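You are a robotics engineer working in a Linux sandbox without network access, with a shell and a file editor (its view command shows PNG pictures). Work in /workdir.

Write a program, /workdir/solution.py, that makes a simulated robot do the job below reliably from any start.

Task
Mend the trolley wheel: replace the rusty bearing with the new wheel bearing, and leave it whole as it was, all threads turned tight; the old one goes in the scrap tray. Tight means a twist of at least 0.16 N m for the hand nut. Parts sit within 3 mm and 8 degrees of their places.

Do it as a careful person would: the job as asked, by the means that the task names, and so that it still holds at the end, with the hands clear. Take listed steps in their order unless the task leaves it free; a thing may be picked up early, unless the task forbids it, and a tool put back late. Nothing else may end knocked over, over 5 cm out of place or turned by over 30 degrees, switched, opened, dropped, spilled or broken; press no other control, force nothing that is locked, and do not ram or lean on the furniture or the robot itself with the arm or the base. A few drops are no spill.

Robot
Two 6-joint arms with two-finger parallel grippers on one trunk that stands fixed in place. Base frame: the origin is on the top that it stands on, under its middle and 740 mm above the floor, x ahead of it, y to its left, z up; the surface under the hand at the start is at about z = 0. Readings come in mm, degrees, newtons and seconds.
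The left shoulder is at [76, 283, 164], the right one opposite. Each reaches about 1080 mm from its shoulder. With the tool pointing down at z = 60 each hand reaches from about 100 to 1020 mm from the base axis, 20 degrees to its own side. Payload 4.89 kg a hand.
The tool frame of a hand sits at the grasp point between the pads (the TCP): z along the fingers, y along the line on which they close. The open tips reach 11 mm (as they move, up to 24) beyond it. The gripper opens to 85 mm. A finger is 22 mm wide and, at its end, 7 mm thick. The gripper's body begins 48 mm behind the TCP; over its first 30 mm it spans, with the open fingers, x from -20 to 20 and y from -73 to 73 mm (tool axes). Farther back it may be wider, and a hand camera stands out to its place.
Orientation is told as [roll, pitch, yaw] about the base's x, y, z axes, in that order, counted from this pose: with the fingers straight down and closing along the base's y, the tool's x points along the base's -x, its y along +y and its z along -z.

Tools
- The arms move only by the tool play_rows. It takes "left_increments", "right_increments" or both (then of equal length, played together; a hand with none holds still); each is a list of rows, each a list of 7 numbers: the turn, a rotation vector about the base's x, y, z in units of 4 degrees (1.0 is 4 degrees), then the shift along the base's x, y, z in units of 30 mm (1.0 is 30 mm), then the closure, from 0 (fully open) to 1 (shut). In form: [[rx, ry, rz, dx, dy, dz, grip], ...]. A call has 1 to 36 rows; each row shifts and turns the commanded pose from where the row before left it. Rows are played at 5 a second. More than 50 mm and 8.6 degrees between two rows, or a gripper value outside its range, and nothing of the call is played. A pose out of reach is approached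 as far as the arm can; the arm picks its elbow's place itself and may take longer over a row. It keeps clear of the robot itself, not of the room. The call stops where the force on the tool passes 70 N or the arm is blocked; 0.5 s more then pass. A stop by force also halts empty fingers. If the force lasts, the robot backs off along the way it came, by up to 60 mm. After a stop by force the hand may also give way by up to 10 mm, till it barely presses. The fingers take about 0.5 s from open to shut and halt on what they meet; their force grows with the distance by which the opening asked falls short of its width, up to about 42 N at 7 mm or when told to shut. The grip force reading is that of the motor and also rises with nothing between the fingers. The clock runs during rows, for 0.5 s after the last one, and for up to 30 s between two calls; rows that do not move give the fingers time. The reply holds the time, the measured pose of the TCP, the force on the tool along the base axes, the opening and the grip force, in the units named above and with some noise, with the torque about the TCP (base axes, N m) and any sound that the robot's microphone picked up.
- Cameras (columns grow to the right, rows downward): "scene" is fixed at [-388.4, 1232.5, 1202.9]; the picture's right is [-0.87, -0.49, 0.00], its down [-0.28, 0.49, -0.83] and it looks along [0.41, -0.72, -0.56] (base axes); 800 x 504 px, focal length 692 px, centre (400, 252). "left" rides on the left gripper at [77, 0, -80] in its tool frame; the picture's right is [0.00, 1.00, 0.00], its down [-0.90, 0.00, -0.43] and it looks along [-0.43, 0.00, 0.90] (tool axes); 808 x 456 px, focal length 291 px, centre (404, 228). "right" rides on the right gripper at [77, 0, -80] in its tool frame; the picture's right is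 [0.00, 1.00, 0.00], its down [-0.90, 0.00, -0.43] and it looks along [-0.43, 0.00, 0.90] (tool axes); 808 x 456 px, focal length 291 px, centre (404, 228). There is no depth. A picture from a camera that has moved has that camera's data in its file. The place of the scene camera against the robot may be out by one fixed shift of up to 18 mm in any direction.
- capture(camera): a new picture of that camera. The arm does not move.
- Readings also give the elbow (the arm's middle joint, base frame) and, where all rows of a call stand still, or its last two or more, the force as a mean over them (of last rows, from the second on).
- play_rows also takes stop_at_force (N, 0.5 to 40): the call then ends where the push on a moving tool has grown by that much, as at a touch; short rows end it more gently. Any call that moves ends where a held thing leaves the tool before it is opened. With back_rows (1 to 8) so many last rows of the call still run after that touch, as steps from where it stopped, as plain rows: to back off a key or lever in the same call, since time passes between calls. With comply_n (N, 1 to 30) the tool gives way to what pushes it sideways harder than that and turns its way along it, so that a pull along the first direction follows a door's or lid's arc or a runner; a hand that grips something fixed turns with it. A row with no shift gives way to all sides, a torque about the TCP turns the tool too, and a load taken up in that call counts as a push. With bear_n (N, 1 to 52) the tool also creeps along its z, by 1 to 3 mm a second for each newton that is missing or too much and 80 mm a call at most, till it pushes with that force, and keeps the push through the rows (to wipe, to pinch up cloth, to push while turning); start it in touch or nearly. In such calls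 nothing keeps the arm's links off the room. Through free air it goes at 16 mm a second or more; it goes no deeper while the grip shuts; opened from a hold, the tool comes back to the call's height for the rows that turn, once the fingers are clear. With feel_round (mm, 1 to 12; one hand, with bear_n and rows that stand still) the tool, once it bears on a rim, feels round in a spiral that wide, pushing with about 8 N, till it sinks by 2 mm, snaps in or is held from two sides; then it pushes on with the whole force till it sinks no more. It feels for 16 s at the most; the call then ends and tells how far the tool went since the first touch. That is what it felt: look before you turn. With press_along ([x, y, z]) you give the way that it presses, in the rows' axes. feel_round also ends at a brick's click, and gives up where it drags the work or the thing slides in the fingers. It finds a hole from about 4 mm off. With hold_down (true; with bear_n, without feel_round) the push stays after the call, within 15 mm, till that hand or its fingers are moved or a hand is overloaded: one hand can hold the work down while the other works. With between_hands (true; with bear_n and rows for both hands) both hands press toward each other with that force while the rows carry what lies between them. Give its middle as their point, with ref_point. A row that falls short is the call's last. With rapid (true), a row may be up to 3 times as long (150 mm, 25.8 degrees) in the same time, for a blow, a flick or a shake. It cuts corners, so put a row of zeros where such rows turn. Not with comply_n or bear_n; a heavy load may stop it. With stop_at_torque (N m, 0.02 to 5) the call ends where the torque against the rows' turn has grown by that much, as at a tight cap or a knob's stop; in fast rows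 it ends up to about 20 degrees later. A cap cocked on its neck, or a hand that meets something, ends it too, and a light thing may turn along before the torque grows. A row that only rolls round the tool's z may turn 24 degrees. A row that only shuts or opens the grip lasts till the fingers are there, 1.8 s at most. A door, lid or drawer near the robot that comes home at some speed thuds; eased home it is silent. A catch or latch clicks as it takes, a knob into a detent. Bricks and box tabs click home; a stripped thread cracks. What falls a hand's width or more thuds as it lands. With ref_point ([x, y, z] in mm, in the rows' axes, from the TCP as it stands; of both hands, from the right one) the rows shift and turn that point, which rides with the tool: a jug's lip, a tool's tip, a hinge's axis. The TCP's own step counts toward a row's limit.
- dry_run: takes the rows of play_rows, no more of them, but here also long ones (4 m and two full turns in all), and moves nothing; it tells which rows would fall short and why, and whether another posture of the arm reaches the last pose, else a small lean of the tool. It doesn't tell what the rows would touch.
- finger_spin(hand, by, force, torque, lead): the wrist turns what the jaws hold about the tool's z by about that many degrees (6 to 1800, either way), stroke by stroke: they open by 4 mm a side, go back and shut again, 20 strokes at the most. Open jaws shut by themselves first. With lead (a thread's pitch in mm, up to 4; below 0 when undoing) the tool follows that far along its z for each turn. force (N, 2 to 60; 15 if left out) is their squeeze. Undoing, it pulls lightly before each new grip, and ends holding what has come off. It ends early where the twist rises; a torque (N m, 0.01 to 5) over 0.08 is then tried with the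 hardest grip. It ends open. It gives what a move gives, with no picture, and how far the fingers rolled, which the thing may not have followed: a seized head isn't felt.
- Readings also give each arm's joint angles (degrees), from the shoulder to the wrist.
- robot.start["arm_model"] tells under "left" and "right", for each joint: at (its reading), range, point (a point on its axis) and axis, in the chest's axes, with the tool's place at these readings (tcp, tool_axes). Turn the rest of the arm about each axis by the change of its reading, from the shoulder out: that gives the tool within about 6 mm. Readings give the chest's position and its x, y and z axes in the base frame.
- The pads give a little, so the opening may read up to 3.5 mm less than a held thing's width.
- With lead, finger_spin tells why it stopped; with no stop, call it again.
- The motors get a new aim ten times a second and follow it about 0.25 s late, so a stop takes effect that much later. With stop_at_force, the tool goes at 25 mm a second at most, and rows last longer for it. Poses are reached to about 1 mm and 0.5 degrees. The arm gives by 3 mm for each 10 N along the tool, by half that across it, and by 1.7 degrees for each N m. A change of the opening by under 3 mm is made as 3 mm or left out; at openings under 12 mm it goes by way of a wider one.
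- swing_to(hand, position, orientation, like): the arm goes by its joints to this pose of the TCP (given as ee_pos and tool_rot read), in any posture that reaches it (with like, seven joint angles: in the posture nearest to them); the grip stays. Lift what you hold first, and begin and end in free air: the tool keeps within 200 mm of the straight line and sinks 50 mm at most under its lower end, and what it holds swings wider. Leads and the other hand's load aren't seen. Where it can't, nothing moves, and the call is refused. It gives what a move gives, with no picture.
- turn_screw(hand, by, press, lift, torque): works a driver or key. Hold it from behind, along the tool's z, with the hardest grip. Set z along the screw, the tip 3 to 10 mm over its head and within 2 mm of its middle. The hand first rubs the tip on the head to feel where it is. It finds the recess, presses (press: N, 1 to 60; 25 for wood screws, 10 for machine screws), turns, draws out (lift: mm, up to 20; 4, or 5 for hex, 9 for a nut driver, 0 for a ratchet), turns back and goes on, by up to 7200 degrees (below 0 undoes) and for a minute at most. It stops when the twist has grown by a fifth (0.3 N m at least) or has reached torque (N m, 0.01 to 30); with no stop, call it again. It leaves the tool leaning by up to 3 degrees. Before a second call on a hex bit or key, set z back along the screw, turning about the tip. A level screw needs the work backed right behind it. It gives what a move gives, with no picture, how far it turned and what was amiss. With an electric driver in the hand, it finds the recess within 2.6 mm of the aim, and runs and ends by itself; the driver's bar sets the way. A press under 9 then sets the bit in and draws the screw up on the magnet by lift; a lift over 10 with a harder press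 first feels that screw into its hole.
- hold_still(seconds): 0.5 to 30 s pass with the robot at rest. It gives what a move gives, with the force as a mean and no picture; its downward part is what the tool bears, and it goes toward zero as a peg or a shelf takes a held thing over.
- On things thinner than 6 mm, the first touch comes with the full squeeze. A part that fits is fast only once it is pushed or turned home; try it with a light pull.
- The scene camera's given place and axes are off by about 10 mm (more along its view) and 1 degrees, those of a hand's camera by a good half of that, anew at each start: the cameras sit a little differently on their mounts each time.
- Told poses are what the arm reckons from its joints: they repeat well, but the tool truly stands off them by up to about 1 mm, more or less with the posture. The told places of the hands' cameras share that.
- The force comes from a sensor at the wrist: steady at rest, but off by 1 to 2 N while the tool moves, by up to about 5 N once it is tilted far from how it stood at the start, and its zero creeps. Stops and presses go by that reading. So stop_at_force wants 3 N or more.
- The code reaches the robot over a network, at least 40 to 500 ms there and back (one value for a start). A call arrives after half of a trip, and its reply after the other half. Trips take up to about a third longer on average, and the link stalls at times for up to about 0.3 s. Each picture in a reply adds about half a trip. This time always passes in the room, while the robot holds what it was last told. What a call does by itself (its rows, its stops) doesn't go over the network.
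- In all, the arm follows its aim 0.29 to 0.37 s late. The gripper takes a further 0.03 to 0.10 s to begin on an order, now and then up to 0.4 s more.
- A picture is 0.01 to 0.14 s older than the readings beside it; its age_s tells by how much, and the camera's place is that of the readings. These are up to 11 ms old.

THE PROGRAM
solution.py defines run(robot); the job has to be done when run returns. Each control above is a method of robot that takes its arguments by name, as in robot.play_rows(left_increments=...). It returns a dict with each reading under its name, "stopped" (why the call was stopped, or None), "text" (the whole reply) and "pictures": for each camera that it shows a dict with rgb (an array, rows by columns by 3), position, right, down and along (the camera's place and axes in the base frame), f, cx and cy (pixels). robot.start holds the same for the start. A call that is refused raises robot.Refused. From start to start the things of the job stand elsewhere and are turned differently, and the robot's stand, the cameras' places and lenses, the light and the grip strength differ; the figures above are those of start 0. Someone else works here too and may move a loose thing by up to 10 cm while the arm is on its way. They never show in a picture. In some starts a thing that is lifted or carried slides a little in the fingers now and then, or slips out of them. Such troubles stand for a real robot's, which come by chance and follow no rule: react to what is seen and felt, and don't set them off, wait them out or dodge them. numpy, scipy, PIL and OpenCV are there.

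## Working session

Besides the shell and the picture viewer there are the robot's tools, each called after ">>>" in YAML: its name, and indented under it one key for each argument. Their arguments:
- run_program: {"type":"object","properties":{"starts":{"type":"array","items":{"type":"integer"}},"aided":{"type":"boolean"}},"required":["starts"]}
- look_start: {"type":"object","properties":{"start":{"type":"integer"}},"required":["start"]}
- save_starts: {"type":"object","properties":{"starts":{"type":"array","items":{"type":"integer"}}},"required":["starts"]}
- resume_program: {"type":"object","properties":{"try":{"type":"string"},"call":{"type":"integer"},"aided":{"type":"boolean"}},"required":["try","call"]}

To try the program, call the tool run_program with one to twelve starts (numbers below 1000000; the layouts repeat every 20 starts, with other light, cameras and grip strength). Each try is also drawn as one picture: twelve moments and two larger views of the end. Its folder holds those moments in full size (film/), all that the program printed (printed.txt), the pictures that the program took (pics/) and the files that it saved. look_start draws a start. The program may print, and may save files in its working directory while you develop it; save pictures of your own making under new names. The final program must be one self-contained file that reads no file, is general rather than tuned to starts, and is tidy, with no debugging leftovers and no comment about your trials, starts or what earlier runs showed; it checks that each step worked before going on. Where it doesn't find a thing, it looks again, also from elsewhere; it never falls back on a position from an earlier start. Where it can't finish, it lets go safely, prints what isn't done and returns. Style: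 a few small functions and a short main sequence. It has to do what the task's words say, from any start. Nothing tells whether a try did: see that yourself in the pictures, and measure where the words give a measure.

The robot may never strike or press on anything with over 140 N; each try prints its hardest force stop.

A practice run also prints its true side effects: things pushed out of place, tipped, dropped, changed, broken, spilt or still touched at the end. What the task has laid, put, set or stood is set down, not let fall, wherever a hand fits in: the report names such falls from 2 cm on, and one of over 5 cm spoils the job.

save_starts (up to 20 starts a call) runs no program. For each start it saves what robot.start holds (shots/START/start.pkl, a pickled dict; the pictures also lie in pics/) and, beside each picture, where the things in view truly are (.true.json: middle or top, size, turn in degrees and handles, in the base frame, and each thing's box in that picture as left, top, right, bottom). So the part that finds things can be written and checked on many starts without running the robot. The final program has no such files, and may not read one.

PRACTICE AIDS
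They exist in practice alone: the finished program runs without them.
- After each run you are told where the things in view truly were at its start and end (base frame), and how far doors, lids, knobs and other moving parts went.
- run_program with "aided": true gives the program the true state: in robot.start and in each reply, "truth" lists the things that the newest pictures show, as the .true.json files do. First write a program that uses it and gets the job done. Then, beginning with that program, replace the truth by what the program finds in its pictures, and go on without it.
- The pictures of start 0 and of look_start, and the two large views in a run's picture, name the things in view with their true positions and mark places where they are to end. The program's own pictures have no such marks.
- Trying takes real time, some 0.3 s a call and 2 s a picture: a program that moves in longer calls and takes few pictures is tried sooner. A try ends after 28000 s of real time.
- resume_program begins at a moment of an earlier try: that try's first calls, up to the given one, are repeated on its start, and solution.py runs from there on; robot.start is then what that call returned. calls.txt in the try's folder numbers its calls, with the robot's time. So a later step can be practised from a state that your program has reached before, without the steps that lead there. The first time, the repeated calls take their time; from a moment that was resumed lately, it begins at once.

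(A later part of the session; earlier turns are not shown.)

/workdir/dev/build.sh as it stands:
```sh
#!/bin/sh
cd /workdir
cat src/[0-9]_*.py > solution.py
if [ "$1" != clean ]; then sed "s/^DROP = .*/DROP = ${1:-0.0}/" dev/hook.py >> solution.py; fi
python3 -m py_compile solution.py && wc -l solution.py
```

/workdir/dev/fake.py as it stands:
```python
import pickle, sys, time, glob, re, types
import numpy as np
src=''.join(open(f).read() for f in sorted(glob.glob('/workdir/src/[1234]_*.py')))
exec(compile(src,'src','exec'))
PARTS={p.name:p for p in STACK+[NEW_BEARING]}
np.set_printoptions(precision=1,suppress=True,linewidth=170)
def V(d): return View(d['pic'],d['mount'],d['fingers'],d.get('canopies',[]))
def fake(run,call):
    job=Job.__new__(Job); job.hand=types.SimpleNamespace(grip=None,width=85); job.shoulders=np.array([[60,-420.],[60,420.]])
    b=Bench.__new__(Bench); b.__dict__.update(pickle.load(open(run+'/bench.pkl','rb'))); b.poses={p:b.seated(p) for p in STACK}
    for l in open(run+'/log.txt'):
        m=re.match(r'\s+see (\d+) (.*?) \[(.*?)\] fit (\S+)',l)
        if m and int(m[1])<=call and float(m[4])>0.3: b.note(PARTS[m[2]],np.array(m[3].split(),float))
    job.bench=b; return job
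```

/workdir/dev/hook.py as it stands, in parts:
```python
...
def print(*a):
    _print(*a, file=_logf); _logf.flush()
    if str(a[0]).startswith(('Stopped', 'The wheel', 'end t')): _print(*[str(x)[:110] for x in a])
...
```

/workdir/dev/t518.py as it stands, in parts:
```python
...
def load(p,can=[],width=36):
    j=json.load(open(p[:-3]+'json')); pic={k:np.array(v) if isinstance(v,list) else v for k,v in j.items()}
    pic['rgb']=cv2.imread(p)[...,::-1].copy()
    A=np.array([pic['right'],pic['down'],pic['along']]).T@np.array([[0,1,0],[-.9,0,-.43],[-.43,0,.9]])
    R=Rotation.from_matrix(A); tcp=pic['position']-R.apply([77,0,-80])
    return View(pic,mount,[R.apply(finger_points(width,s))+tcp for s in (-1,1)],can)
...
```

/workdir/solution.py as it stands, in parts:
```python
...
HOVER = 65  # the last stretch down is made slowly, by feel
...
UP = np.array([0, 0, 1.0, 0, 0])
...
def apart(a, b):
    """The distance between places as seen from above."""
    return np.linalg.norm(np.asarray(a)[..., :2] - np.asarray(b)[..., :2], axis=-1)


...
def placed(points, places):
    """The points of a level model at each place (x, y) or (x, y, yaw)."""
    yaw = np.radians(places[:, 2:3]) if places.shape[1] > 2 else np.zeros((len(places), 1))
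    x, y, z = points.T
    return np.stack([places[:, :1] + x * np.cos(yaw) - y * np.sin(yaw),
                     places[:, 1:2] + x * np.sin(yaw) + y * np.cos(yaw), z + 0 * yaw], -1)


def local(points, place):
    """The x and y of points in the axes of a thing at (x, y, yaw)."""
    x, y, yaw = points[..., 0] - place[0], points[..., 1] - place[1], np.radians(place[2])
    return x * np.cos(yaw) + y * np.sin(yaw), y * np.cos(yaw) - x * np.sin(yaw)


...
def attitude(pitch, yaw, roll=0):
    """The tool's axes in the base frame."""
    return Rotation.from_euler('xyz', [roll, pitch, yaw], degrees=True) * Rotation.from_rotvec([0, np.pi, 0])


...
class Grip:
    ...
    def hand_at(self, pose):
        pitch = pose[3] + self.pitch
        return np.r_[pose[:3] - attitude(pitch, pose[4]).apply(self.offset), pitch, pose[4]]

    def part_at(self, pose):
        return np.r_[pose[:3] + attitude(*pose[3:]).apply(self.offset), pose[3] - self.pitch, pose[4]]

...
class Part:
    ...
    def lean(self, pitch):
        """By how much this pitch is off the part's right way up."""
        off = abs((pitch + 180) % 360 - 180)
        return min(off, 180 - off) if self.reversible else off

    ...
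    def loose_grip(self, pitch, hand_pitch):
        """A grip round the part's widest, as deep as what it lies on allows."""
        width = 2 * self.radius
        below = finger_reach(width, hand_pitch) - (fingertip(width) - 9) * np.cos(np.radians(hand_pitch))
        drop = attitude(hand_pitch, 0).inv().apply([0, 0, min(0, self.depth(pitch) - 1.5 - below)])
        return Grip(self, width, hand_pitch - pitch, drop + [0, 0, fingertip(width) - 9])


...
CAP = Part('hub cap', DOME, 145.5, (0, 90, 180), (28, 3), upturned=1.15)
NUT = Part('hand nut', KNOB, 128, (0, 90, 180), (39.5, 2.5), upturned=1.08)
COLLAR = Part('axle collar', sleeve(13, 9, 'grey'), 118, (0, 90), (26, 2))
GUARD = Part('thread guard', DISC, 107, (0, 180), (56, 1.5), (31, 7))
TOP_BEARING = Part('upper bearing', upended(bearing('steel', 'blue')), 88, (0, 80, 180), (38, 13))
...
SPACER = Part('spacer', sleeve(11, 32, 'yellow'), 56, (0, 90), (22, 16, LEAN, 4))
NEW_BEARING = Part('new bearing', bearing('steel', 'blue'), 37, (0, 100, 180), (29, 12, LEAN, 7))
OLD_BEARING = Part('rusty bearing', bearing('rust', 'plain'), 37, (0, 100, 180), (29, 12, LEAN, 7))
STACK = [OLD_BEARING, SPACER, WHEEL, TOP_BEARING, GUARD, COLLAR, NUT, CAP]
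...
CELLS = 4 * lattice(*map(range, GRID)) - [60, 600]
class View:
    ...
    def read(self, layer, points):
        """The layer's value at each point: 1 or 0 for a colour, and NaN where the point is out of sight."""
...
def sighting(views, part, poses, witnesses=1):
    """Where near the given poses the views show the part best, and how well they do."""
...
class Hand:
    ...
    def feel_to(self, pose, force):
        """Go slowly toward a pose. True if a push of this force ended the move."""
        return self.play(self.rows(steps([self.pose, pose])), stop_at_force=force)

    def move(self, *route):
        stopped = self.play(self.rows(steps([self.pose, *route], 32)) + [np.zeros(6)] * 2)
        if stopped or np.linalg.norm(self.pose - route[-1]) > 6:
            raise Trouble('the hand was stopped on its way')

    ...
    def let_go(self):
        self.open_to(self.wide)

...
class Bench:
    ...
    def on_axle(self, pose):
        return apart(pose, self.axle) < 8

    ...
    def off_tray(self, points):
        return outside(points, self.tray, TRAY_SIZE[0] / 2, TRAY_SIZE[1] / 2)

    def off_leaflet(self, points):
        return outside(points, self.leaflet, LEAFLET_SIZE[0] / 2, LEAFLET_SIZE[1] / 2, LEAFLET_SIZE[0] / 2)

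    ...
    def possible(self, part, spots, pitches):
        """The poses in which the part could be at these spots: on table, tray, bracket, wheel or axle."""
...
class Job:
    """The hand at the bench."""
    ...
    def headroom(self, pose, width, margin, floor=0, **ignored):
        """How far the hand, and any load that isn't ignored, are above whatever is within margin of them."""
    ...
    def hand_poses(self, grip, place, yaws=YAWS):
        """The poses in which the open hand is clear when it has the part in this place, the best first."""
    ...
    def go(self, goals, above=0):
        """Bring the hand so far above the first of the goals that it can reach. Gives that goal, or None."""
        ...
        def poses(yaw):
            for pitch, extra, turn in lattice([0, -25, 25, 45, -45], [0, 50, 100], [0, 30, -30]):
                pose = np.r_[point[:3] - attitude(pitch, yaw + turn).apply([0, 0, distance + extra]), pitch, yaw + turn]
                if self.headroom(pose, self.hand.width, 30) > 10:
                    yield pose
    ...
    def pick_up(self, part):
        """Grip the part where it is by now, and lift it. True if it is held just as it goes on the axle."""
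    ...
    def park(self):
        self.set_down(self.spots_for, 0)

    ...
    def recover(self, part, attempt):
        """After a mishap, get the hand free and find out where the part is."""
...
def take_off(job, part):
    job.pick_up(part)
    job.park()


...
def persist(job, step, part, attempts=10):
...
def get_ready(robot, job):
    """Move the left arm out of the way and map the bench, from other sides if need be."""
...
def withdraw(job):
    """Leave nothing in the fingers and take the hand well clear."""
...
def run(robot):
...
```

```bash
cd /workdir && cat > dev/roll.py <<'E'

def _lay(job, part):
    """leave the part on its side in the open"""
    b = job.bench
    def step(job, part):
        if abs(part.lean(b.poses[part][3]) - 90) < 15: return
        if b.on_axle(b.poses[part]) or b.poses[part][3] not in (0, 180): take_off(job, part)
        place = b.poses[part]; g = part.loose_grip(place[3], 57)
        job.ways_to_grip = lambda p: iter([(g, b.poses[part], job.hand_poses(g, b.poses[part]))])
        try: job.pick_up(part)
        finally: del job.ways_to_grip
        g.righting = lambda: [-33]
        job.park()
    for _ in range(3): persist(job, step, part, 4)
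    return abs(part.lean(b.poses[part][3]) - 90) < 15
def _against(job, part, kind, dice):
    b, hand, r = job.bench, job.hand, part.radius
    def spots():
        for _ in range(40):
            if kind == 'leaf': place, x, y, n = b.leaflet, -0.62 * r - 1.5, dice.uniform(-205, 0), 180
            if kind == 'tray':
                n = dice.choice([0, 90, 180, 270]); place = b.tray + [0, 0, n]; x, y, n = (65 if n % 180 == 0 else 50) + r + 1, dice.uniform(-30, 30), 0
            if kind == 'bracket': place, x, y, n = b.bracket, -41 - r, dice.uniform(-50, 50), 180
            if kind == 'wall': place, x, y, n = np.array([b.far_edge, 0, 0]), 4 + 11 - r, dice.uniform(-480, -260), 180
            q = placed(np.array([[x, y, 0.]]), place[None])[0, 0]
            if all(apart(q, p) > o.radius + 45 for o, p in b.poses.items() if o is not part and not b.on_axle(p)) and (kind == 'tray' or b.off_tray(q) > 50): yield q, place[2] + n + dice.uniform(-8, 8)
    ways = job.ways_to_grip
    job.ways_to_grip = lambda p: (w for w in ways(p) if isinstance(w[0], EndGrip) and w[0].pitch == 57)
    try: job.pick_up(part)
    finally: del job.ways_to_grip
    g = hand.grip
    for q, yaw in spots():
        for y in yaw % 360 + np.array([-360, 0]):
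            pose = g.hand_at(np.r_[q[:2], r + 1, 90, y])
            if not -170 < y < 230 or job.headroom(pose - np.r_[attitude(57, y).apply([0, 0, 14]), 0, 0], 50, 2, but=part) < 0: continue
            if job.go([pose + np.r_[-30 * attitude(57, y).apply([0, 0, 1]), 0, 0]], HOVER) is not None:
                hand.feel_to(hand.pose - HOVER * UP, 4); hand.feel_to(pose, 4); hand.let_go(); b.poses[part] = g.part_at(pose)
                hand.move(pose + np.r_[-30 * attitude(57, y).apply([0, 0, 1]), 0, 0], pose + np.r_[-30 * attitude(57, y).apply([0, 0, 1]), 0, 0] + HOVER * UP)
                return True
    job.park()
def _roll_run(robot):
    job = Job(robot); get_ready(robot, job); b = job.bench
    dice = np.random.default_rng(int(robot.start['pictures']['right']['rgb'].sum()) % 9999); good = []
    order = STACK[:0:-1]
    try:
        for part in order: persist(job, take_off, part)
        other = [CAP, NUT, COLLAR, TOP_BEARING][dice.integers(4)]
        for part, kind in ((SPACER, 'leaf'), (SPACER, 'tray'), (other, dice.choice(['leaf', 'tray'])), (SPACER, 'bracket'), (SPACER, 'wall')):
            print('== TEST', part.name, kind)
            if not _lay(job, part): print('== NOT LAID'); continue
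            try: done = _against(job, part, kind, dice)
            except Trouble as e: print('== NOT PLACED', e); job.recover(part, 1); continue
            if not done: print('== NO SPOT'); continue
            print('== PLACED', part.name, kind, b.poses[part])
            job.recover(part, 1)
            persist(job, take_off, part, 3); good.append(kind)
            print('== GOT', kind, b.poses[part])
        for part in order[::-1]: persist(job, refit, part)
        print('The wheel test', good)
    except Trouble as e: print('Stopped', e, good)
    withdraw(job)
_run = _roll_run
E
dev/build.sh && cat dev/roll.py >> solution.py
cat > dev/fp.py <<'E'
exec(open('/workdir/dev/fake.py').read())
from multiprocessing import Pool
def one(run):
    job=fake(run,0); b=job.bench; b.poses={}
    fs=sorted(glob.glob(run+'/v*.pkl')); ds=[pickle.load(open(f,'rb')) for f in fs[4:10]]
    views=[V(d) for d in ds]; out=[]
    for part in (NEW_BEARING,SPACER,COLLAR,NUT,CAP,GUARD,OLD_BEARING):
        o=b.off_leaflet(CELLS); x=local(CELLS,b.leaflet)[0]
        r=[]
        for lo,hi in ((4,15),(15,26)):
            pose,fit=sighting(views,part,b.possible(part,CELLS[(o>lo)&(o<=hi)&(x<30)],part.rests),2); r.append(fit)
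        out.append('%s %.2f/%.2f'%(part.name[:7],*r))
    return run[5:]+' '+'  '.join(out)
with Pool(6) as p:
    for l in p.map(one,sorted(glob.glob('runs/04[12]_start*'))[:20]): print(l)
E
OMP_NUM_THREADS=1 timeout 550 python3 dev/fp.py
```

```text
1202 solution.py
041_start300 new bea 0.32/0.16  spacer 0.04/0.00  axle co 0.34/0.17  hand nu 0.25/0.21  hub cap 0.08/0.09  thread  0.03/0.00  rusty b 0.02/0.03
041_start301 new bea 0.40/0.36  spacer 0.06/0.00  axle co 0.27/0.31  hand nu 0.38/0.34  hub cap 0.19/0.19  thread  0.03/0.02  rusty b 0.04/0.03
041_start302 new bea 0.38/0.25  spacer 0.07/0.02  axle co 0.53/0.50  hand nu 0.48/0.47  hub cap 0.06/0.14  thread  0.04/0.01  rusty b 0.01/0.02
041_start303 new bea 0.33/0.28  spacer 0.03/0.00  axle co 0.27/0.21  hand nu 0.36/0.23  hub cap 0.00/0.03  thread  0.02/0.00  rusty b 0.00/0.02
041_start304 new bea 0.25/0.18  spacer 0.00/0.00  axle co 0.28/0.24  hand nu 0.24/0.22  hub cap 0.05/0.07  thread  0.01/0.01  rusty b 0.02/0.03
041_start305 new bea 0.33/0.24  spacer 0.03/0.00  axle co 0.35/0.24  hand nu 0.29/0.23  hub cap 0.18/0.19  thread  0.02/0.00  rusty b 0.07/0.05
041_start306 new bea 0.32/0.33  spacer 0.04/0.00  axle co 0.58/0.17  hand nu 0.35/0.32  hub cap 0.21/0.21  thread  0.02/0.00  rusty b 0.03/0.03
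041_start307 new bea 0.35/0.30  spacer 0.03/0.01  axle co 0.39/0.30  hand nu 0.41/0.38  hub cap 0.08/0.09  thread  0.03/0.01  rusty b 0.02/0.03
041_start308 new bea 0.31/0.17  spacer 0.00/0.00  axle co 0.29/0.34  hand nu 0.29/0.15  hub cap 0.08/0.10  thread  0.02/0.00  rusty b 0.02/0.03
041_start309 new bea 0.30/0.27  spacer 0.06/0.00  axle co 0.36/0.21  hand nu 0.31/0.24  hub cap 0.00/0.04  thread  0.03/0.01  rusty b 0.00/0.02
041_start310 new bea 0.23/0.29  spacer 0.00/0.00  axle co 0.27/0.34  hand nu 0.29/0.24  hub cap 0.20/0.18  thread  0.02/0.03  rusty b 0.04/0.05
041_start311 new bea 0.28/0.26  spacer 0.06/0.00  axle co 0.36/0.18  hand nu 0.41/0.23  hub cap 0.15/0.35  thread  0.03/0.00  rusty b 0.07/0.09
042_start312 new bea 0.32/0.24  spacer 0.00/0.00  axle co 0.42/0.38  hand nu 0.50/0.31  hub cap 0.17/0.14  thread  0.01/0.01  rusty b 0.04/0.03
042_start313 new bea 0.28/0.15  spacer 0.03/0.00  axle co 0.34/0.28  hand nu 0.32/0.17  hub cap 0.16/0.19  thread  0.01/0.01  rusty b 0.03/0.04
042_start314 new bea 0.33/0.28  spacer 0.05/0.00  axle co 0.34/0.23  hand nu 0.28/0.26  hub cap 0.17/0.20  thread  0.02/0.00  rusty b 0.03/0.03
042_start315 new bea 0.30/0.31  spacer 0.08/0.01  axle co 0.31/0.33  hand nu 0.38/0.36  hub cap 0.13/0.17  thread  0.02/0.01  rusty b 0.05/0.05
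042_start316 new bea 0.29/0.26  spacer 0.08/0.04  axle co 0.46/0.35  hand nu 0.46/0.28  hub cap 0.07/0.09  thread  0.03/0.01  rusty b 0.03/0.03
042_start317 new bea 0.30/0.19  spacer 0.05/0.00  axle co 0.44/0.14  hand nu 0.37/0.35  hub cap 0.20/0.33  thread  0.01/0.01  rusty b 0.04/0.05
042_start318 new bea 0.31/0.28  spacer 0.06/0.00  axle co 0.49/0.16  hand nu 0.40/0.27  hub cap 0.13/0.20  thread  0.03/0.02  rusty b 0.04/0.04
042_start319 new bea 0.30/0.18  spacer 0.06/0.00  axle co 0.38/0.20  hand nu 0.30/0.21  hub cap 0.18/0.19  thread  0.02/0.01  rusty b 0.03/0.04
```

>>> run_program:
  starts: [18,1,5,9,13,17]
  aided: true

```text
start 18: the program ran to its end; ended at 1471 s after 807 calls; force stops 0; side effects: none; picture: runs/050_start18/film.png
truly, at the start (base frame, mm): wheel bearing middle [299.0, -266.0, 10.0], turned -143.0 degrees; wheel bearing middle [354.0, -18.0, 98.0], turned -90.0 degrees; thread guard middle [354.0, -18.0, 32.0], turned -90.0 degrees; thread guard middle [354.0, -18.0, 113.0], turned -90.0 degrees; spoked wheel middle [354.0, -18.0, 72.0], turned -90.0 degrees; axle collar middle [354.0, -18.0, 123.0], turned -90.0 degrees; hand nut middle [354.0, -18.0, 135.0], turned -90.0 degrees; hub cap middle [354.0, -18.0, 156.0], turned -90.0 degrees; rusty bearing middle [354.0, -18.0, 47.0], turned -90.0 degrees; scrap tray top [414.0, -298.0, 4.0], turned -115.0 degrees; leaflet middle [582.0, 61.0, 133.0], turned -80.0 degrees; scrap tray middle [414.0, -298.0, 15.0], turned -115.0 degrees
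truly, at the end (base frame, mm): wheel bearing middle [299.0, -266.0, 10.0], turned -143.0 degrees; wheel bearing middle [354.0, -18.0, 98.0], turned -90.0 degrees; thread guard middle [354.0, -18.0, 32.0], turned -90.0 degrees; thread guard middle [354.0, -18.0, 113.0], turned -90.0 degrees; spoked wheel middle [354.0, -18.0, 72.0], turned -90.0 degrees; axle collar middle [354.0, -18.0, 123.0], turned -90.0 degrees; hand nut middle [354.0, -18.0, 135.0], turned -124.0 degrees; hub cap middle [354.0, -18.0, 156.0], turned -121.0 degrees; rusty bearing middle [354.0, -18.0, 47.0], turned -90.0 degrees; scrap tray top [414.0, -298.0, 4.0], turned -115.0 degrees; leaflet middle [582.0, 61.0, 133.0], turned -80.0 degrees; scrap tray middle [414.0, -298.0, 15.0], turned -115.0 degrees
The wheel test [np.str_('tray')]
end t 1471.3 calls 807 test drops 0 cpu 61

start 1: the program ran to its end; ended at 1567 s after 925 calls; force stops 0; side effects: none; picture: runs/050_start1/film.png
truly, at the start (base frame, mm): wheel bearing middle [391.0, -49.0, 10.0], turned 136.0 degrees; wheel bearing middle [354.0, 82.0, 98.0], turned -90.0 degrees; thread guard middle [354.0, 82.0, 32.0], turned -90.0 degrees; thread guard middle [354.0, 82.0, 113.0], turned -90.0 degrees; spoked wheel middle [354.0, 82.0, 72.0], turned -90.0 degrees; axle collar middle [354.0, 82.0, 123.0], turned -90.0 degrees; hand nut middle [354.0, 82.0, 135.0], turned -90.0 degrees; hub cap middle [354.0, 82.0, 156.0], turned -90.0 degrees; scrap tray top [260.0, -102.0, 4.0], turned 37.0 degrees; leaflet middle [567.0, 0.0, 133.0], turned -83.0 degrees; light switch rocker middle [736.0, 600.0, 453.0], turned to 7.0 degrees (shut -7.0, open 7.0); scrap tray middle [260.0, -102.0, 15.0],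 turned 37.0 degrees
truly, at the end (base frame, mm): wheel bearing middle [391.0, -49.0, 10.0], turned 136.0 degrees; wheel bearing middle [354.0, 82.0, 98.0], turned -90.0 degrees; thread guard middle [354.0, 82.0, 32.0], turned -90.0 degrees; thread guard middle [354.0, 83.0, 113.0], turned -90.0 degrees; spoked wheel middle [354.0, 82.0, 72.0], turned -90.0 degrees; axle collar middle [354.0, 82.0, 123.0], turned 165.0 degrees; hand nut middle [354.0, 82.0, 135.0], turned -125.0 degrees; hub cap middle [354.0, 82.0, 156.0], turned -90.0 degrees; scrap tray top [260.0, -102.0, 4.0], turned 37.0 degrees; leaflet middle [567.0, 0.0, 133.0], turned -83.0 degrees; scrap tray middle [260.0, -102.0, 15.0], turned 37.0 degrees
truly, parts that move: light switch rocker turns from -7 (shut) to 7 (open) degrees: 7 at the start, 7 to 7 on the way, 7 at the end
The wheel test []
end t 1567.4 calls 925 test drops 0 cpu 69

start 5: the program ran to its end; ended at 1394 s after 836 calls; force stops 0; side effects: none; picture: runs/050_start5/film.png
truly, at the start (base frame, mm): wheel bearing middle [186.0, -180.0, 10.0], turned 53.0 degrees; thread guard middle [304.0, 82.0, 113.0], turned -90.0 degrees; spoked wheel middle [304.0, 82.0, 72.0], turned -90.0 degrees; axle collar middle [304.0, 82.0, 123.0], turned -90.0 degrees; hand nut middle [304.0, 82.0, 135.0], turned -90.0 degrees; hub cap middle [304.0, 82.0, 156.0], turned -90.0 degrees; scrap tray top [456.0, -131.0, 4.0], turned -3.0 degrees; leaflet middle [552.0, 147.0, 133.0], turned -90.0 degrees; scrap tray middle [456.0, -131.0, 15.0], turned -3.0 degrees
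truly, at the end (base frame, mm): wheel bearing middle [186.0, -180.0, 10.0], turned 53.0 degrees; thread guard middle [304.0, 81.0, 113.0], turned -90.0 degrees; spoked wheel middle [304.0, 82.0, 72.0], turned -90.0 degrees; axle collar middle [304.0, 82.0, 123.0], turned -105.0 degrees; hand nut middle [304.0, 82.0, 135.0], turned -134.0 degrees; hub cap middle [304.0, 82.0, 156.0], turned -71.0 degrees; scrap tray top [456.0, -131.0, 4.0], turned -3.0 degrees; leaflet middle [552.0, 147.0, 133.0], turned -90.0 degrees; scrap tray middle [456.0, -131.0, 15.0], turned -3.0 degrees
The wheel test ['leaf', 'tray']
end t 1394.0 calls 836 test drops 0 cpu 59

start 9: the program ran to its end; ended at 1890 s after 1181 calls; force stops 0; side effects: none; picture: runs/050_start9/film.png
truly, at the start (base frame, mm): wheel bearing middle [290.0, -70.0, 10.0], turned 148.0 degrees; thread guard middle [354.0, 82.0, 32.0], turned -90.0 degrees; thread guard middle [354.0, 82.0, 113.0], turned -90.0 degrees; spoked wheel middle [354.0, 82.0, 72.0], turned -90.0 degrees; axle collar middle [354.0, 82.0, 123.0], turned -90.0 degrees; hand nut middle [354.0, 82.0, 135.0], turned -90.0 degrees; hub cap middle [354.0, 82.0, 156.0], turned -90.0 degrees; scrap tray top [427.0, -229.0, 4.0], turned -84.0 degrees; leaflet middle [600.0, 82.0, 133.0], turned -89.0 degrees; scrap tray middle [427.0, -229.0, 15.0], turned -84.0 degrees
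truly, at the end (base frame, mm): wheel bearing middle [290.0, -70.0, 10.0], turned 148.0 degrees; thread guard middle [354.0, 82.0, 32.0], turned -91.0 degrees; thread guard middle [354.0, 82.0, 113.0], turned -89.0 degrees; spoked wheel middle [354.0, 82.0, 72.0], turned -91.0 degrees; axle collar middle [354.0, 82.0, 123.0], turned -89.0 degrees; hand nut middle [354.0, 82.0, 135.0], turned -126.0 degrees; hub cap middle [354.0, 82.0, 156.0], turned -89.0 degrees; scrap tray top [427.0, -228.0, 4.0], turned -85.0 degrees; leaflet middle [602.0, 83.0, 133.0], turned -89.0 degrees; scrap tray middle [427.0, -228.0, 15.0], turned -85.0 degrees
The wheel test ['leaf', 'tray']
end t 1889.9 calls 1181 test drops 0 cpu 119

start 13: the program ran to its end; ended at 690 s after 486 calls; force stops 0; side effects: none; picture: runs/050_start13/film.png
truly, at the start (base frame, mm): wheel bearing middle [221.0, -72.0, 10.0], turned -79.0 degrees; wheel bearing middle [254.0, 82.0, 98.0], turned -90.0 degrees; thread guard middle [254.0, 82.0, 32.0], turned -90.0 degrees; thread guard middle [254.0, 82.0, 113.0], turned -90.0 degrees; spoked wheel middle [254.0, 82.0, 72.0], turned -90.0 degrees; axle collar middle [254.0, 82.0, 123.0], turned -90.0 degrees; hand nut middle [254.0, 82.0, 135.0], turned -90.0 degrees; hub cap middle [254.0, 82.0, 156.0], turned -90.0 degrees; leaflet middle [493.0, 22.0, 133.0], turned -91.0 degrees
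truly, at the end (base frame, mm): 
Stopped the axle collar is out of reach []
end t 690.4 calls 486 test drops 0 cpu 39

start 17: the program ran to its end; ended at 1976 s after 1203 calls; force stops 10, the hardest at 70 N; side effects: none; picture: runs/050_start17/film.png
truly, at the start (base frame, mm): thread guard middle [254.0, 82.0, 113.0], turned -90.0 degrees; spoked wheel middle [254.0, 82.0, 72.0], turned -90.0 degrees; hand nut middle [254.0, 82.0, 135.0], turned -90.0 degrees; hub cap middle [254.0, 82.0, 156.0], turned -90.0 degrees; scrap tray top [314.0, -66.0, 4.0], turned -166.0 degrees; leaflet middle [507.0, 144.0, 133.0], turned -92.0 degrees; scrap tray middle [314.0, -66.0, 15.0], turned -166.0 degrees
truly, at the end (base frame, mm): wheel bearing middle [193.0, -183.0, 10.0], turned 153.0 degrees; thread guard middle [254.0, 82.0, 113.0], turned -90.0 degrees; spoked wheel middle [254.0, 82.0, 72.0], turned -90.0 degrees; hand nut middle [254.0, 82.0, 135.0], turned -158.0 degrees; hub cap middle [254.0, 82.0, 156.0], turned -78.0 degrees; scrap tray top [314.0, -66.0, 4.0], turned -166.0 degrees; scrap tray middle [314.0, -66.0, 15.0], turned -166.0 degrees; leaflet middle [507.0, 144.0, 133.0], turned -92.0 degrees
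The wheel test []
end t 1975.9 calls 1203 test drops 0 cpu 93
```

```bash
cd /workdir && cp dev/clean_v5.py solution.py; for s in 18 1 5 9 13 17; do echo "#### $s"; grep -E "^== (TEST|PLACED|NO|GOT)|!!|Stopped" runs/050_start$s/log.txt | sed 's/(\[.*\])//' | cut -c1-150 | head -40; done
```

```text
#### 18
== TEST spacer leaf
  !! pick_up(spacer) something is in the way of the fingers at the spacer [ 315.1 -166.9   27.7   56.5  -29.9] 36.0 call 191
  !! approach(spacer) the spacer is out of reach [ 307.7 -154.5  111.4   -0.1  135.2] 36.0 call 266
== NOT PLACED the spacer is out of reach
== TEST spacer tray
  !! approach(spacer) the spacer is out of reach [ 307.6 -154.8  110.7    0.1  134.9] 36.0 call 302
== NOT PLACED the spacer is out of reach
== TEST hub cap tray
== PLACED hub cap tray [ 383.4 -371.2   14.8   90.   -23.8]
== GOT tray [304.  135.3  13.8  90.  163. ]
== TEST spacer bracket
  !! approach(spacer) the spacer is out of reach [300.9 124.4  97.8 -33.   74.7] 34.3 call 444
== NOT PLACED the spacer is out of reach
== TEST spacer wall
  !! approach(spacer) the spacer is out of reach [ 307.3 -154.7  111.5    0.2  134.7] 34.3 call 479
== NOT PLACED the spacer is out of reach
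#### 1
== TEST spacer leaf
  !! approach(spacer) the spacer is out of reach [ 549.8 -314.1  110.7    0.   135.1] 36.0 call 231
== NOT PLACED the spacer is out of reach
== TEST spacer tray
  !! approach(spacer) the spacer is out of reach [ 550.3 -313.5  110.9   -0.2  135.2] 36.0 call 275
== NOT PLACED the spacer is out of reach
== TEST axle collar leaf
  !! pick_up(axle collar) something is in the way of the fingers at the axle collar [237.6   8.7  27.4  56.9  -0.6] 40.0 call 318
  !! pick_up(axle collar) something is in the way of the fingers at the axle collar [233.8  -1.3  28.2  56.5 -45.6] 40.0 call 360
  !! approach(axle collar) the axle collar is out of reach [203.5 121.1 113.4   0.  135. ] 39.6 call 435
== NOT PLACED the axle collar is out of reach
== TEST spacer bracket
  !! approach(spacer) the spacer is out of reach [223.1  10.3 112.9  -0.3 134.7] 39.6 call 478
== NOT PLACED the spacer is out of reach
== TEST spacer wall
  !! approach(spacer) the spacer is out of reach [ 548.2 -313.5  110.     0.2  105.3] 39.6 call 522
== NOT PLACED the spacer is out of reach
#### 5
== TEST spacer leaf
== PLACED spacer leaf [446.  -15.9  12.   90.  272.3]
== GOT leaf [377.7 -25.   11.   90.  135.8]
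== TEST spacer tray
== PLACED spacer tray [ 379.8 -151.8   12.    90.   267.3]
== GOT tray [372.  -27.1  11.   90.  182. ]
== TEST hub cap tray
== NO SPOT
== TEST spacer bracket
  !! approach(spacer) the spacer is out of reach [271.6 -73.6  91.1  57.  -29.9] 34.5 call 462
== NOT PLACED the spacer is out of reach
== TEST spacer wall
  !! approach(spacer) the spacer is out of reach [372.9 -26.9 110.8   0.3 135.1] 34.5 call 497
== NOT PLACED the spacer is out of reach
#### 9
  !! feel_to([353.9  72.6 210.5 -32.8  90. ],14) the spacer is not in the fingers [354.1  72.7 118.1 -32.7  90. ] 12.0 call 175
== TEST spacer leaf
== PLACED spacer leaf [497.3  26.3  12.   90.  272. ]
== GOT leaf [ 418.  -359.7   11.    90.    90.7]
== TEST spacer tray
== PLACED spacer tray [ 422.2 -306.7   12.    90.     2.1]
== GOT tray [ 433.1 -359.6   11.    90.    75.1]
== TEST upper bearing leaf
  !! approach(upper bearing) the upper bearing is out of reach [ 299.7 -169.5  109.     0.1  135.2] 52.0 call 589
== NOT PLACED the upper bearing is out of reach
== TEST spacer bracket
== NO SPOT
== TEST spacer wall
== NO SPOT
  !! move the upper bearing is not in the fingers [ 307.5 -188.8  100.1  -11.8   73. ] 26.0 call 983
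#### 13
== TEST spacer leaf
  !! approach(spacer) the spacer is out of reach [162.6 -11.4 110.5  -0.1 135.2] 35.9 call 229
== NOT PLACED the spacer is out of reach
== TEST spacer tray
  !! approach(spacer) the spacer is out of reach [165.6 -11.7 110.2  -0.1 135. ] 35.9 call 273
== NOT PLACED the spacer is out of reach
== TEST axle collar tray
  !! approach(axle collar) the axle collar is out of reach [163.7 -12.  111.9  -0.1 134.9] 35.9 call 325
  !! approach(axle collar) the axle collar is out of reach [305.  222.9 104.6   0.1 135.5] 35.9 call 377
  !! approach(axle collar) the axle collar is out of reach [305.2 220.9 104.4   0.  134.9] 35.9 call 429
  !! approach(axle collar) the axle collar is out of reach [305.  221.1 104.5  -0.2 135.4] 35.9 call 482
Stopped the axle collar is out of reach []
#### 17
  !! feel_to([253.8  81.  240.6  -0.2   0.3],14) the wheel is not in the fingers [253.4  81.  144.1  -0.1   0.3] 34.0 call 161
== TEST spacer leaf
  !! move the spacer is not in the fingers [ 432.1 -206.9  102.    -0.3  -17.6] 12.0 call 239
  !! approach(spacer) the spacer is out of reach [ 456.8 -144.8  210.3   -0.3  105.5] 35.9 call 276
== NOT PLACED the spacer is out of reach
== TEST spacer tray
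  !! approach(spacer) the spacer is out of reach [ 456.  -143.9  210.7   -0.3  104.9] 35.9 call 313
== NOT PLACED the spacer is out of reach
== TEST hub cap leaf
  !! pick_up(hub cap) something is in the way of the fingers at the hub cap [191.6 -69.5  28.5  57.   29.4] 34.4 call 394
== NOT PLACED something is in the way of the fingers at the hub cap
== TEST spacer bracket
  !! approach(spacer) the spacer is out of reach [174.5 -78.1 113.9  -0.1 134.9] 34.4 call 429
== NOT PLACED the spacer is out of reach
== TEST spacer wall
  !! approach(spacer) the spacer is out of reach [ 456.4 -143.7  210.    -0.1  105.2] 34.4 call 466
== NOT PLACED the spacer is out of reach
  !! move the hand was stopped on its way [ 563.  -192.4  350.5    0.1  146.4] 46.4 call 522
  !! move the hand was stopped on its way [ 561.8 -193.1  349.5   -0.2  147.3] 46.4 call 559
  !! move the hand was stopped on its way [ 562.6 -192.9  351.6    0.7  147.6] 46.4 call 596
  !! move the hand was stopped on its way [ 562.6 -194.8  351.4    0.2  147.1] 46.4 call 633
  !! move the hand was stopped on its way [ 562.2 -193.8  351.7    0.3  147.5] 46.4 call 670
  !! move the hand was stopped on its way [ 562.7 -194.9  350.1    0.3  146.9] 46.4 call 708
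  !! move the hand was stopped on its way [ 561.5 -191.9  350.5   -0.2  147.9] 46.4 call 747
  !! move the hand was stopped on its way [ 561.8 -192.   351.2    0.1  147.7] 46.4 call 784
  !! move the hand was stopped on its way [ 561.7 -192.2  350.2    0.1  147.7] 46.4 call 821
```

```bash
cd /workdir && grep -n "map_bench" runs/050_start17/log.txt | cut -c1-330; n=$(grep -n "call 522" runs/050_start17/log.txt | head -1 | cut -d: -f1); sed -n "$((n-22)),$((n+8))p" runs/050_start17/log.txt | cut -c1-300; echo; for s in 18 1 17; do grep -B3 "in the way" runs/050_start$s/log.txt | cut -c1-220; done; grep -A6 "approach.*grip5[0-9]" runs/050_start5/log.txt | grep -E "approach|feel_to" | head -8 | cut -c1-200
```

```text
5:   map_bench(0) -> (array([253.6,  81.2]), 'mount', array([-0.6,  3.1,  2.7, -0.2,  0.2,  0. ]), 'bracket', array([253.6,  81.2,   0. ]), 'tray', array([313.1, -65.2,  13.3]), 'leaf', array([411.1, 151.2,  -2. ]), 'edge', np.float64(632.0))
== pick_up(spacer) t 766.1 call 466
  !! approach(spacer) the spacer is out of reach [ 456.4 -143.7  210.    -0.1  105.2] 34.4 call 466
== NOT PLACED the spacer is out of reach
== recover(spacer,1) t 766.1 call 466
   feel_to([ 456.4 -143.6  275.    -0.1  105.2],10) -> False [ 456.1 -143.7  275.6   -0.1  105.2] w 34.4 F [-0.4, 0.7, -1.1]
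   spot_tray() -> [312.8 -66.5  13.2]
== search(spacer,_) t 802.5 call 492
   see 492 spacer [ 456.4 -144.1   11.    90.   180.2] fit 0.69 v7 1.3s | spoked wheel err [ 72.4  70.9 -16. ] tilt 0
   see 502 spacer [ 457.  -144.5   11.    90.   179.6] fit 0.64 v3 0.3s | spacer tube err [-1.  -0.5  0. ] tilt 90
   see 502 spacer [0. 0. 0. 0. 0.] fit 0.00 v3 0.0s | hub cap err [-176.   78.  -14.] tilt 90
== pick_up(spacer) t 817.6 call 502
   approach(spacer) -> ('grip0', False, array([ 456.5, -143.3,   97.5,    0. ,   89.3]))
   see 507 spacer [ 456.8 -144.3   11.    90.   179.5] fit 0.64 v1 0.1s 
   feel_to([ 456.8 -144.3   32.5    0.    89.6],4) -> False [ 457.6 -144.6   32.     0.    89.8] w 46.4 F [-0.1, 0.4, 0.6]
   see 509 spacer [ 457.2 -144.7   11.    90.   179.9] fit 0.67 v1 0.0s | spacer tube err [-0.8 -0.7  0. ] tilt 90
   close(grip0) -> None [ 457.6 -144.6   32.1    0.    89.8] w 31.5 F [-0.1, 0.4, 0.5]
   feel_to([ 457.6 -144.6   47.1    0.    89.8],14) -> False [ 457.2 -144.8   47.4    0.    89.8] w 31.5 F [-0.3, 0.4, -1.1]
== set_down(_,0) t 829.9 call 511
   feel_to([ 504.  -152.    20.5    0.    60. ],3) -> True [ 504.8 -152.1   31.9    0.3   59.7] w 31.5 F [-0.2, 0.4, 0.4]
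   see 519 spacer [ 503.2 -154.1   11.    90.   329.8] fit 0.62 v1 0.1s | spacer tube err [-0.8 -0.1  0. ] tilt 90
== pick_up(spacer) t 843.3 call 519
      >> 522 stopped in row 23 (right hand): the force on the tool passed its limit at 70 N (the readings are from after the stop); the commanded pose is now the measured one
  !! move([ 555.4 -184.5  350.    -6.7  149.8],[ 531.5 -170.6  350.   -13.3  149.8],[ 507.7 -156.7  350.   -20.   149.8]) the hand was stopped on its way [ 563.  -192.4  350.5    0.1  146.4] 46.4 call 522
== recover(spacer,1) t 851.0 call 522
   feel_to([ 563.  -192.4  415.5    0.1  146.4],10) -> False [ 562.5 -192.6  416.    -0.1  146.4] w 46.4 F [-0.2, 0.5, -1.2]
   spot_tray() -> [313.  -65.7  13.2]
== search(spacer,_) t 888.8 call 548
   see 548 spacer [ 502.7 -154.6   11.    90.   -30.2] fit 0.65 v7 1.2s | spoked wheel err [118.7  60.4 -16. ] tilt 0
   see 557 spacer [ 503.6 -154.9   11.    90.   329.1] fit 0.62 v3 0.3s | spacer tube err [-0.4 -0.9  0. ] tilt 90
   see 557 spacer [0. 0. 0. 0. 0.] fit 0.00 v3 0.0s | hub cap err [-176.   78.  -14.] tilt 90
== pick_up(spacer) t 903.0 call 557

   approach(spacer) -> ('grip57', False, array([ 314.8, -166.8,   89.1,   57.2,  -30. ]))
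   see 190 spacer [ 304.1 -160.4   16.     0.   115.4] fit 0.70 v1 0.1s | spacer tube err [ 0.1 -0.4  0. ] tilt 0
   feel_to([ 315.1 -166.8   24.3   57.   -30. ],4) -> True [ 315.1 -166.9   27.7   56.5  -29.9] w 36.0 F [2.4, -1.3, -0.1]
  !! pick_up(spacer) something is in the way of the fingers at the spacer [ 315.1 -166.9   27.7   56.5  -29.9] 36.0 call 191
   approach(axle collar) -> ('grip57', False, array([236.9,   7.4,  88.3,  57. ,  -0.3]))
   see 317 axle collar [224.8   8.6   4.5   0.   18.9] fit 0.71 v1 0.1s | axle collar err [-0.2  0.6 -0.5] tilt 0
   feel_to([237.4   8.6  23.8  57.    0. ],4) -> True [237.6   8.7  27.4  56.9  -0.6] w 40.0 F [0.1, 3.2, 3.8]
  !! pick_up(axle collar) something is in the way of the fingers at the axle collar [237.6   8.7  27.4  56.9  -0.6] 40.0 call 318
--
   approach(axle collar) -> ('grip57', False, array([233.5,  -0.8,  88.3,  56.9, -44.9]))
   see 359 axle collar [225.    7.9   4.5   0.   -0.9] fit 0.69 v1 0.1s | axle collar err [ 0.  -0.1 -0.5] tilt 0
   feel_to([233.9  -1.   23.8  57.  -45. ],4) -> True [233.8  -1.3  28.2  56.5 -45.6] w 40.0 F [2.3, 2.4, 4.2]
  !! pick_up(axle collar) something is in the way of the fingers at the axle collar [233.8  -1.3  28.2  56.5 -45.6] 40.0 call 360
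   approach(hub cap) -> ('grip57', False, array([192.7, -71. ,  91.6,  56.8,  29.2]))
   see 393 hub cap [175.2 -78.6  13.8  90.  301.7] fit 0.69 v1 0.1s 
   feel_to([191.5 -69.4  25.9  57.   29.3],4) -> True [191.6 -69.5  28.5  57.   29.4] w 34.4 F [0.0, 1.2, -0.4]
  !! pick_up(hub cap) something is in the way of the fingers at the hub cap [191.6 -69.5  28.5  57.   29.4] 34.4 call 394
== NOT PLACED something is in the way of the fingers at the hub cap
   approach(spacer) -> ('grip57', False, array([ 346.2,  -50.7,   89.1,   57.2, -120.3]))
   feel_to([ 345.5  -49.8   24.3   57.  -120. ],4) -> False [ 345.3  -50.5   24.7   57.1 -119.8] w 36.0 F [1.7, 3.1, 1.2]
   feel_to([ 345.4  -50.5   40.    56.7 -120.1],14) -> False [ 345.4  -50.    39.9   56.8 -120. ] w 22.0 F [1.5, 3.2, 0.0]
   approach(spacer) -> ('grip57', False, array([331.4, -33.2,  91.1,  56.8, 165. ]))
   feel_to([331.1 -32.5  25.5  57.  165.1],4) -> False [331.1 -32.4  25.4  57.1 165. ] w 46.0 F [0.5, 1.3, 0.7]
   feel_to([331.1 -32.4  40.6  57.1 165. ],14) -> False [330.9 -31.9  40.6  57.1 165.6] w 31.6 F [0.2, 1.1, -0.6]
   feel_to([398.8 -18.4  43.2  57.  182.4],4) -> False [398.9 -18.8  42.5  57.  182.4] w 31.6 F [0.5, 1.8, -0.1]
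   approach(spacer) -> ('grip57', False, array([429.6, -16. ,  88.1,  57. , 180.2]))
```

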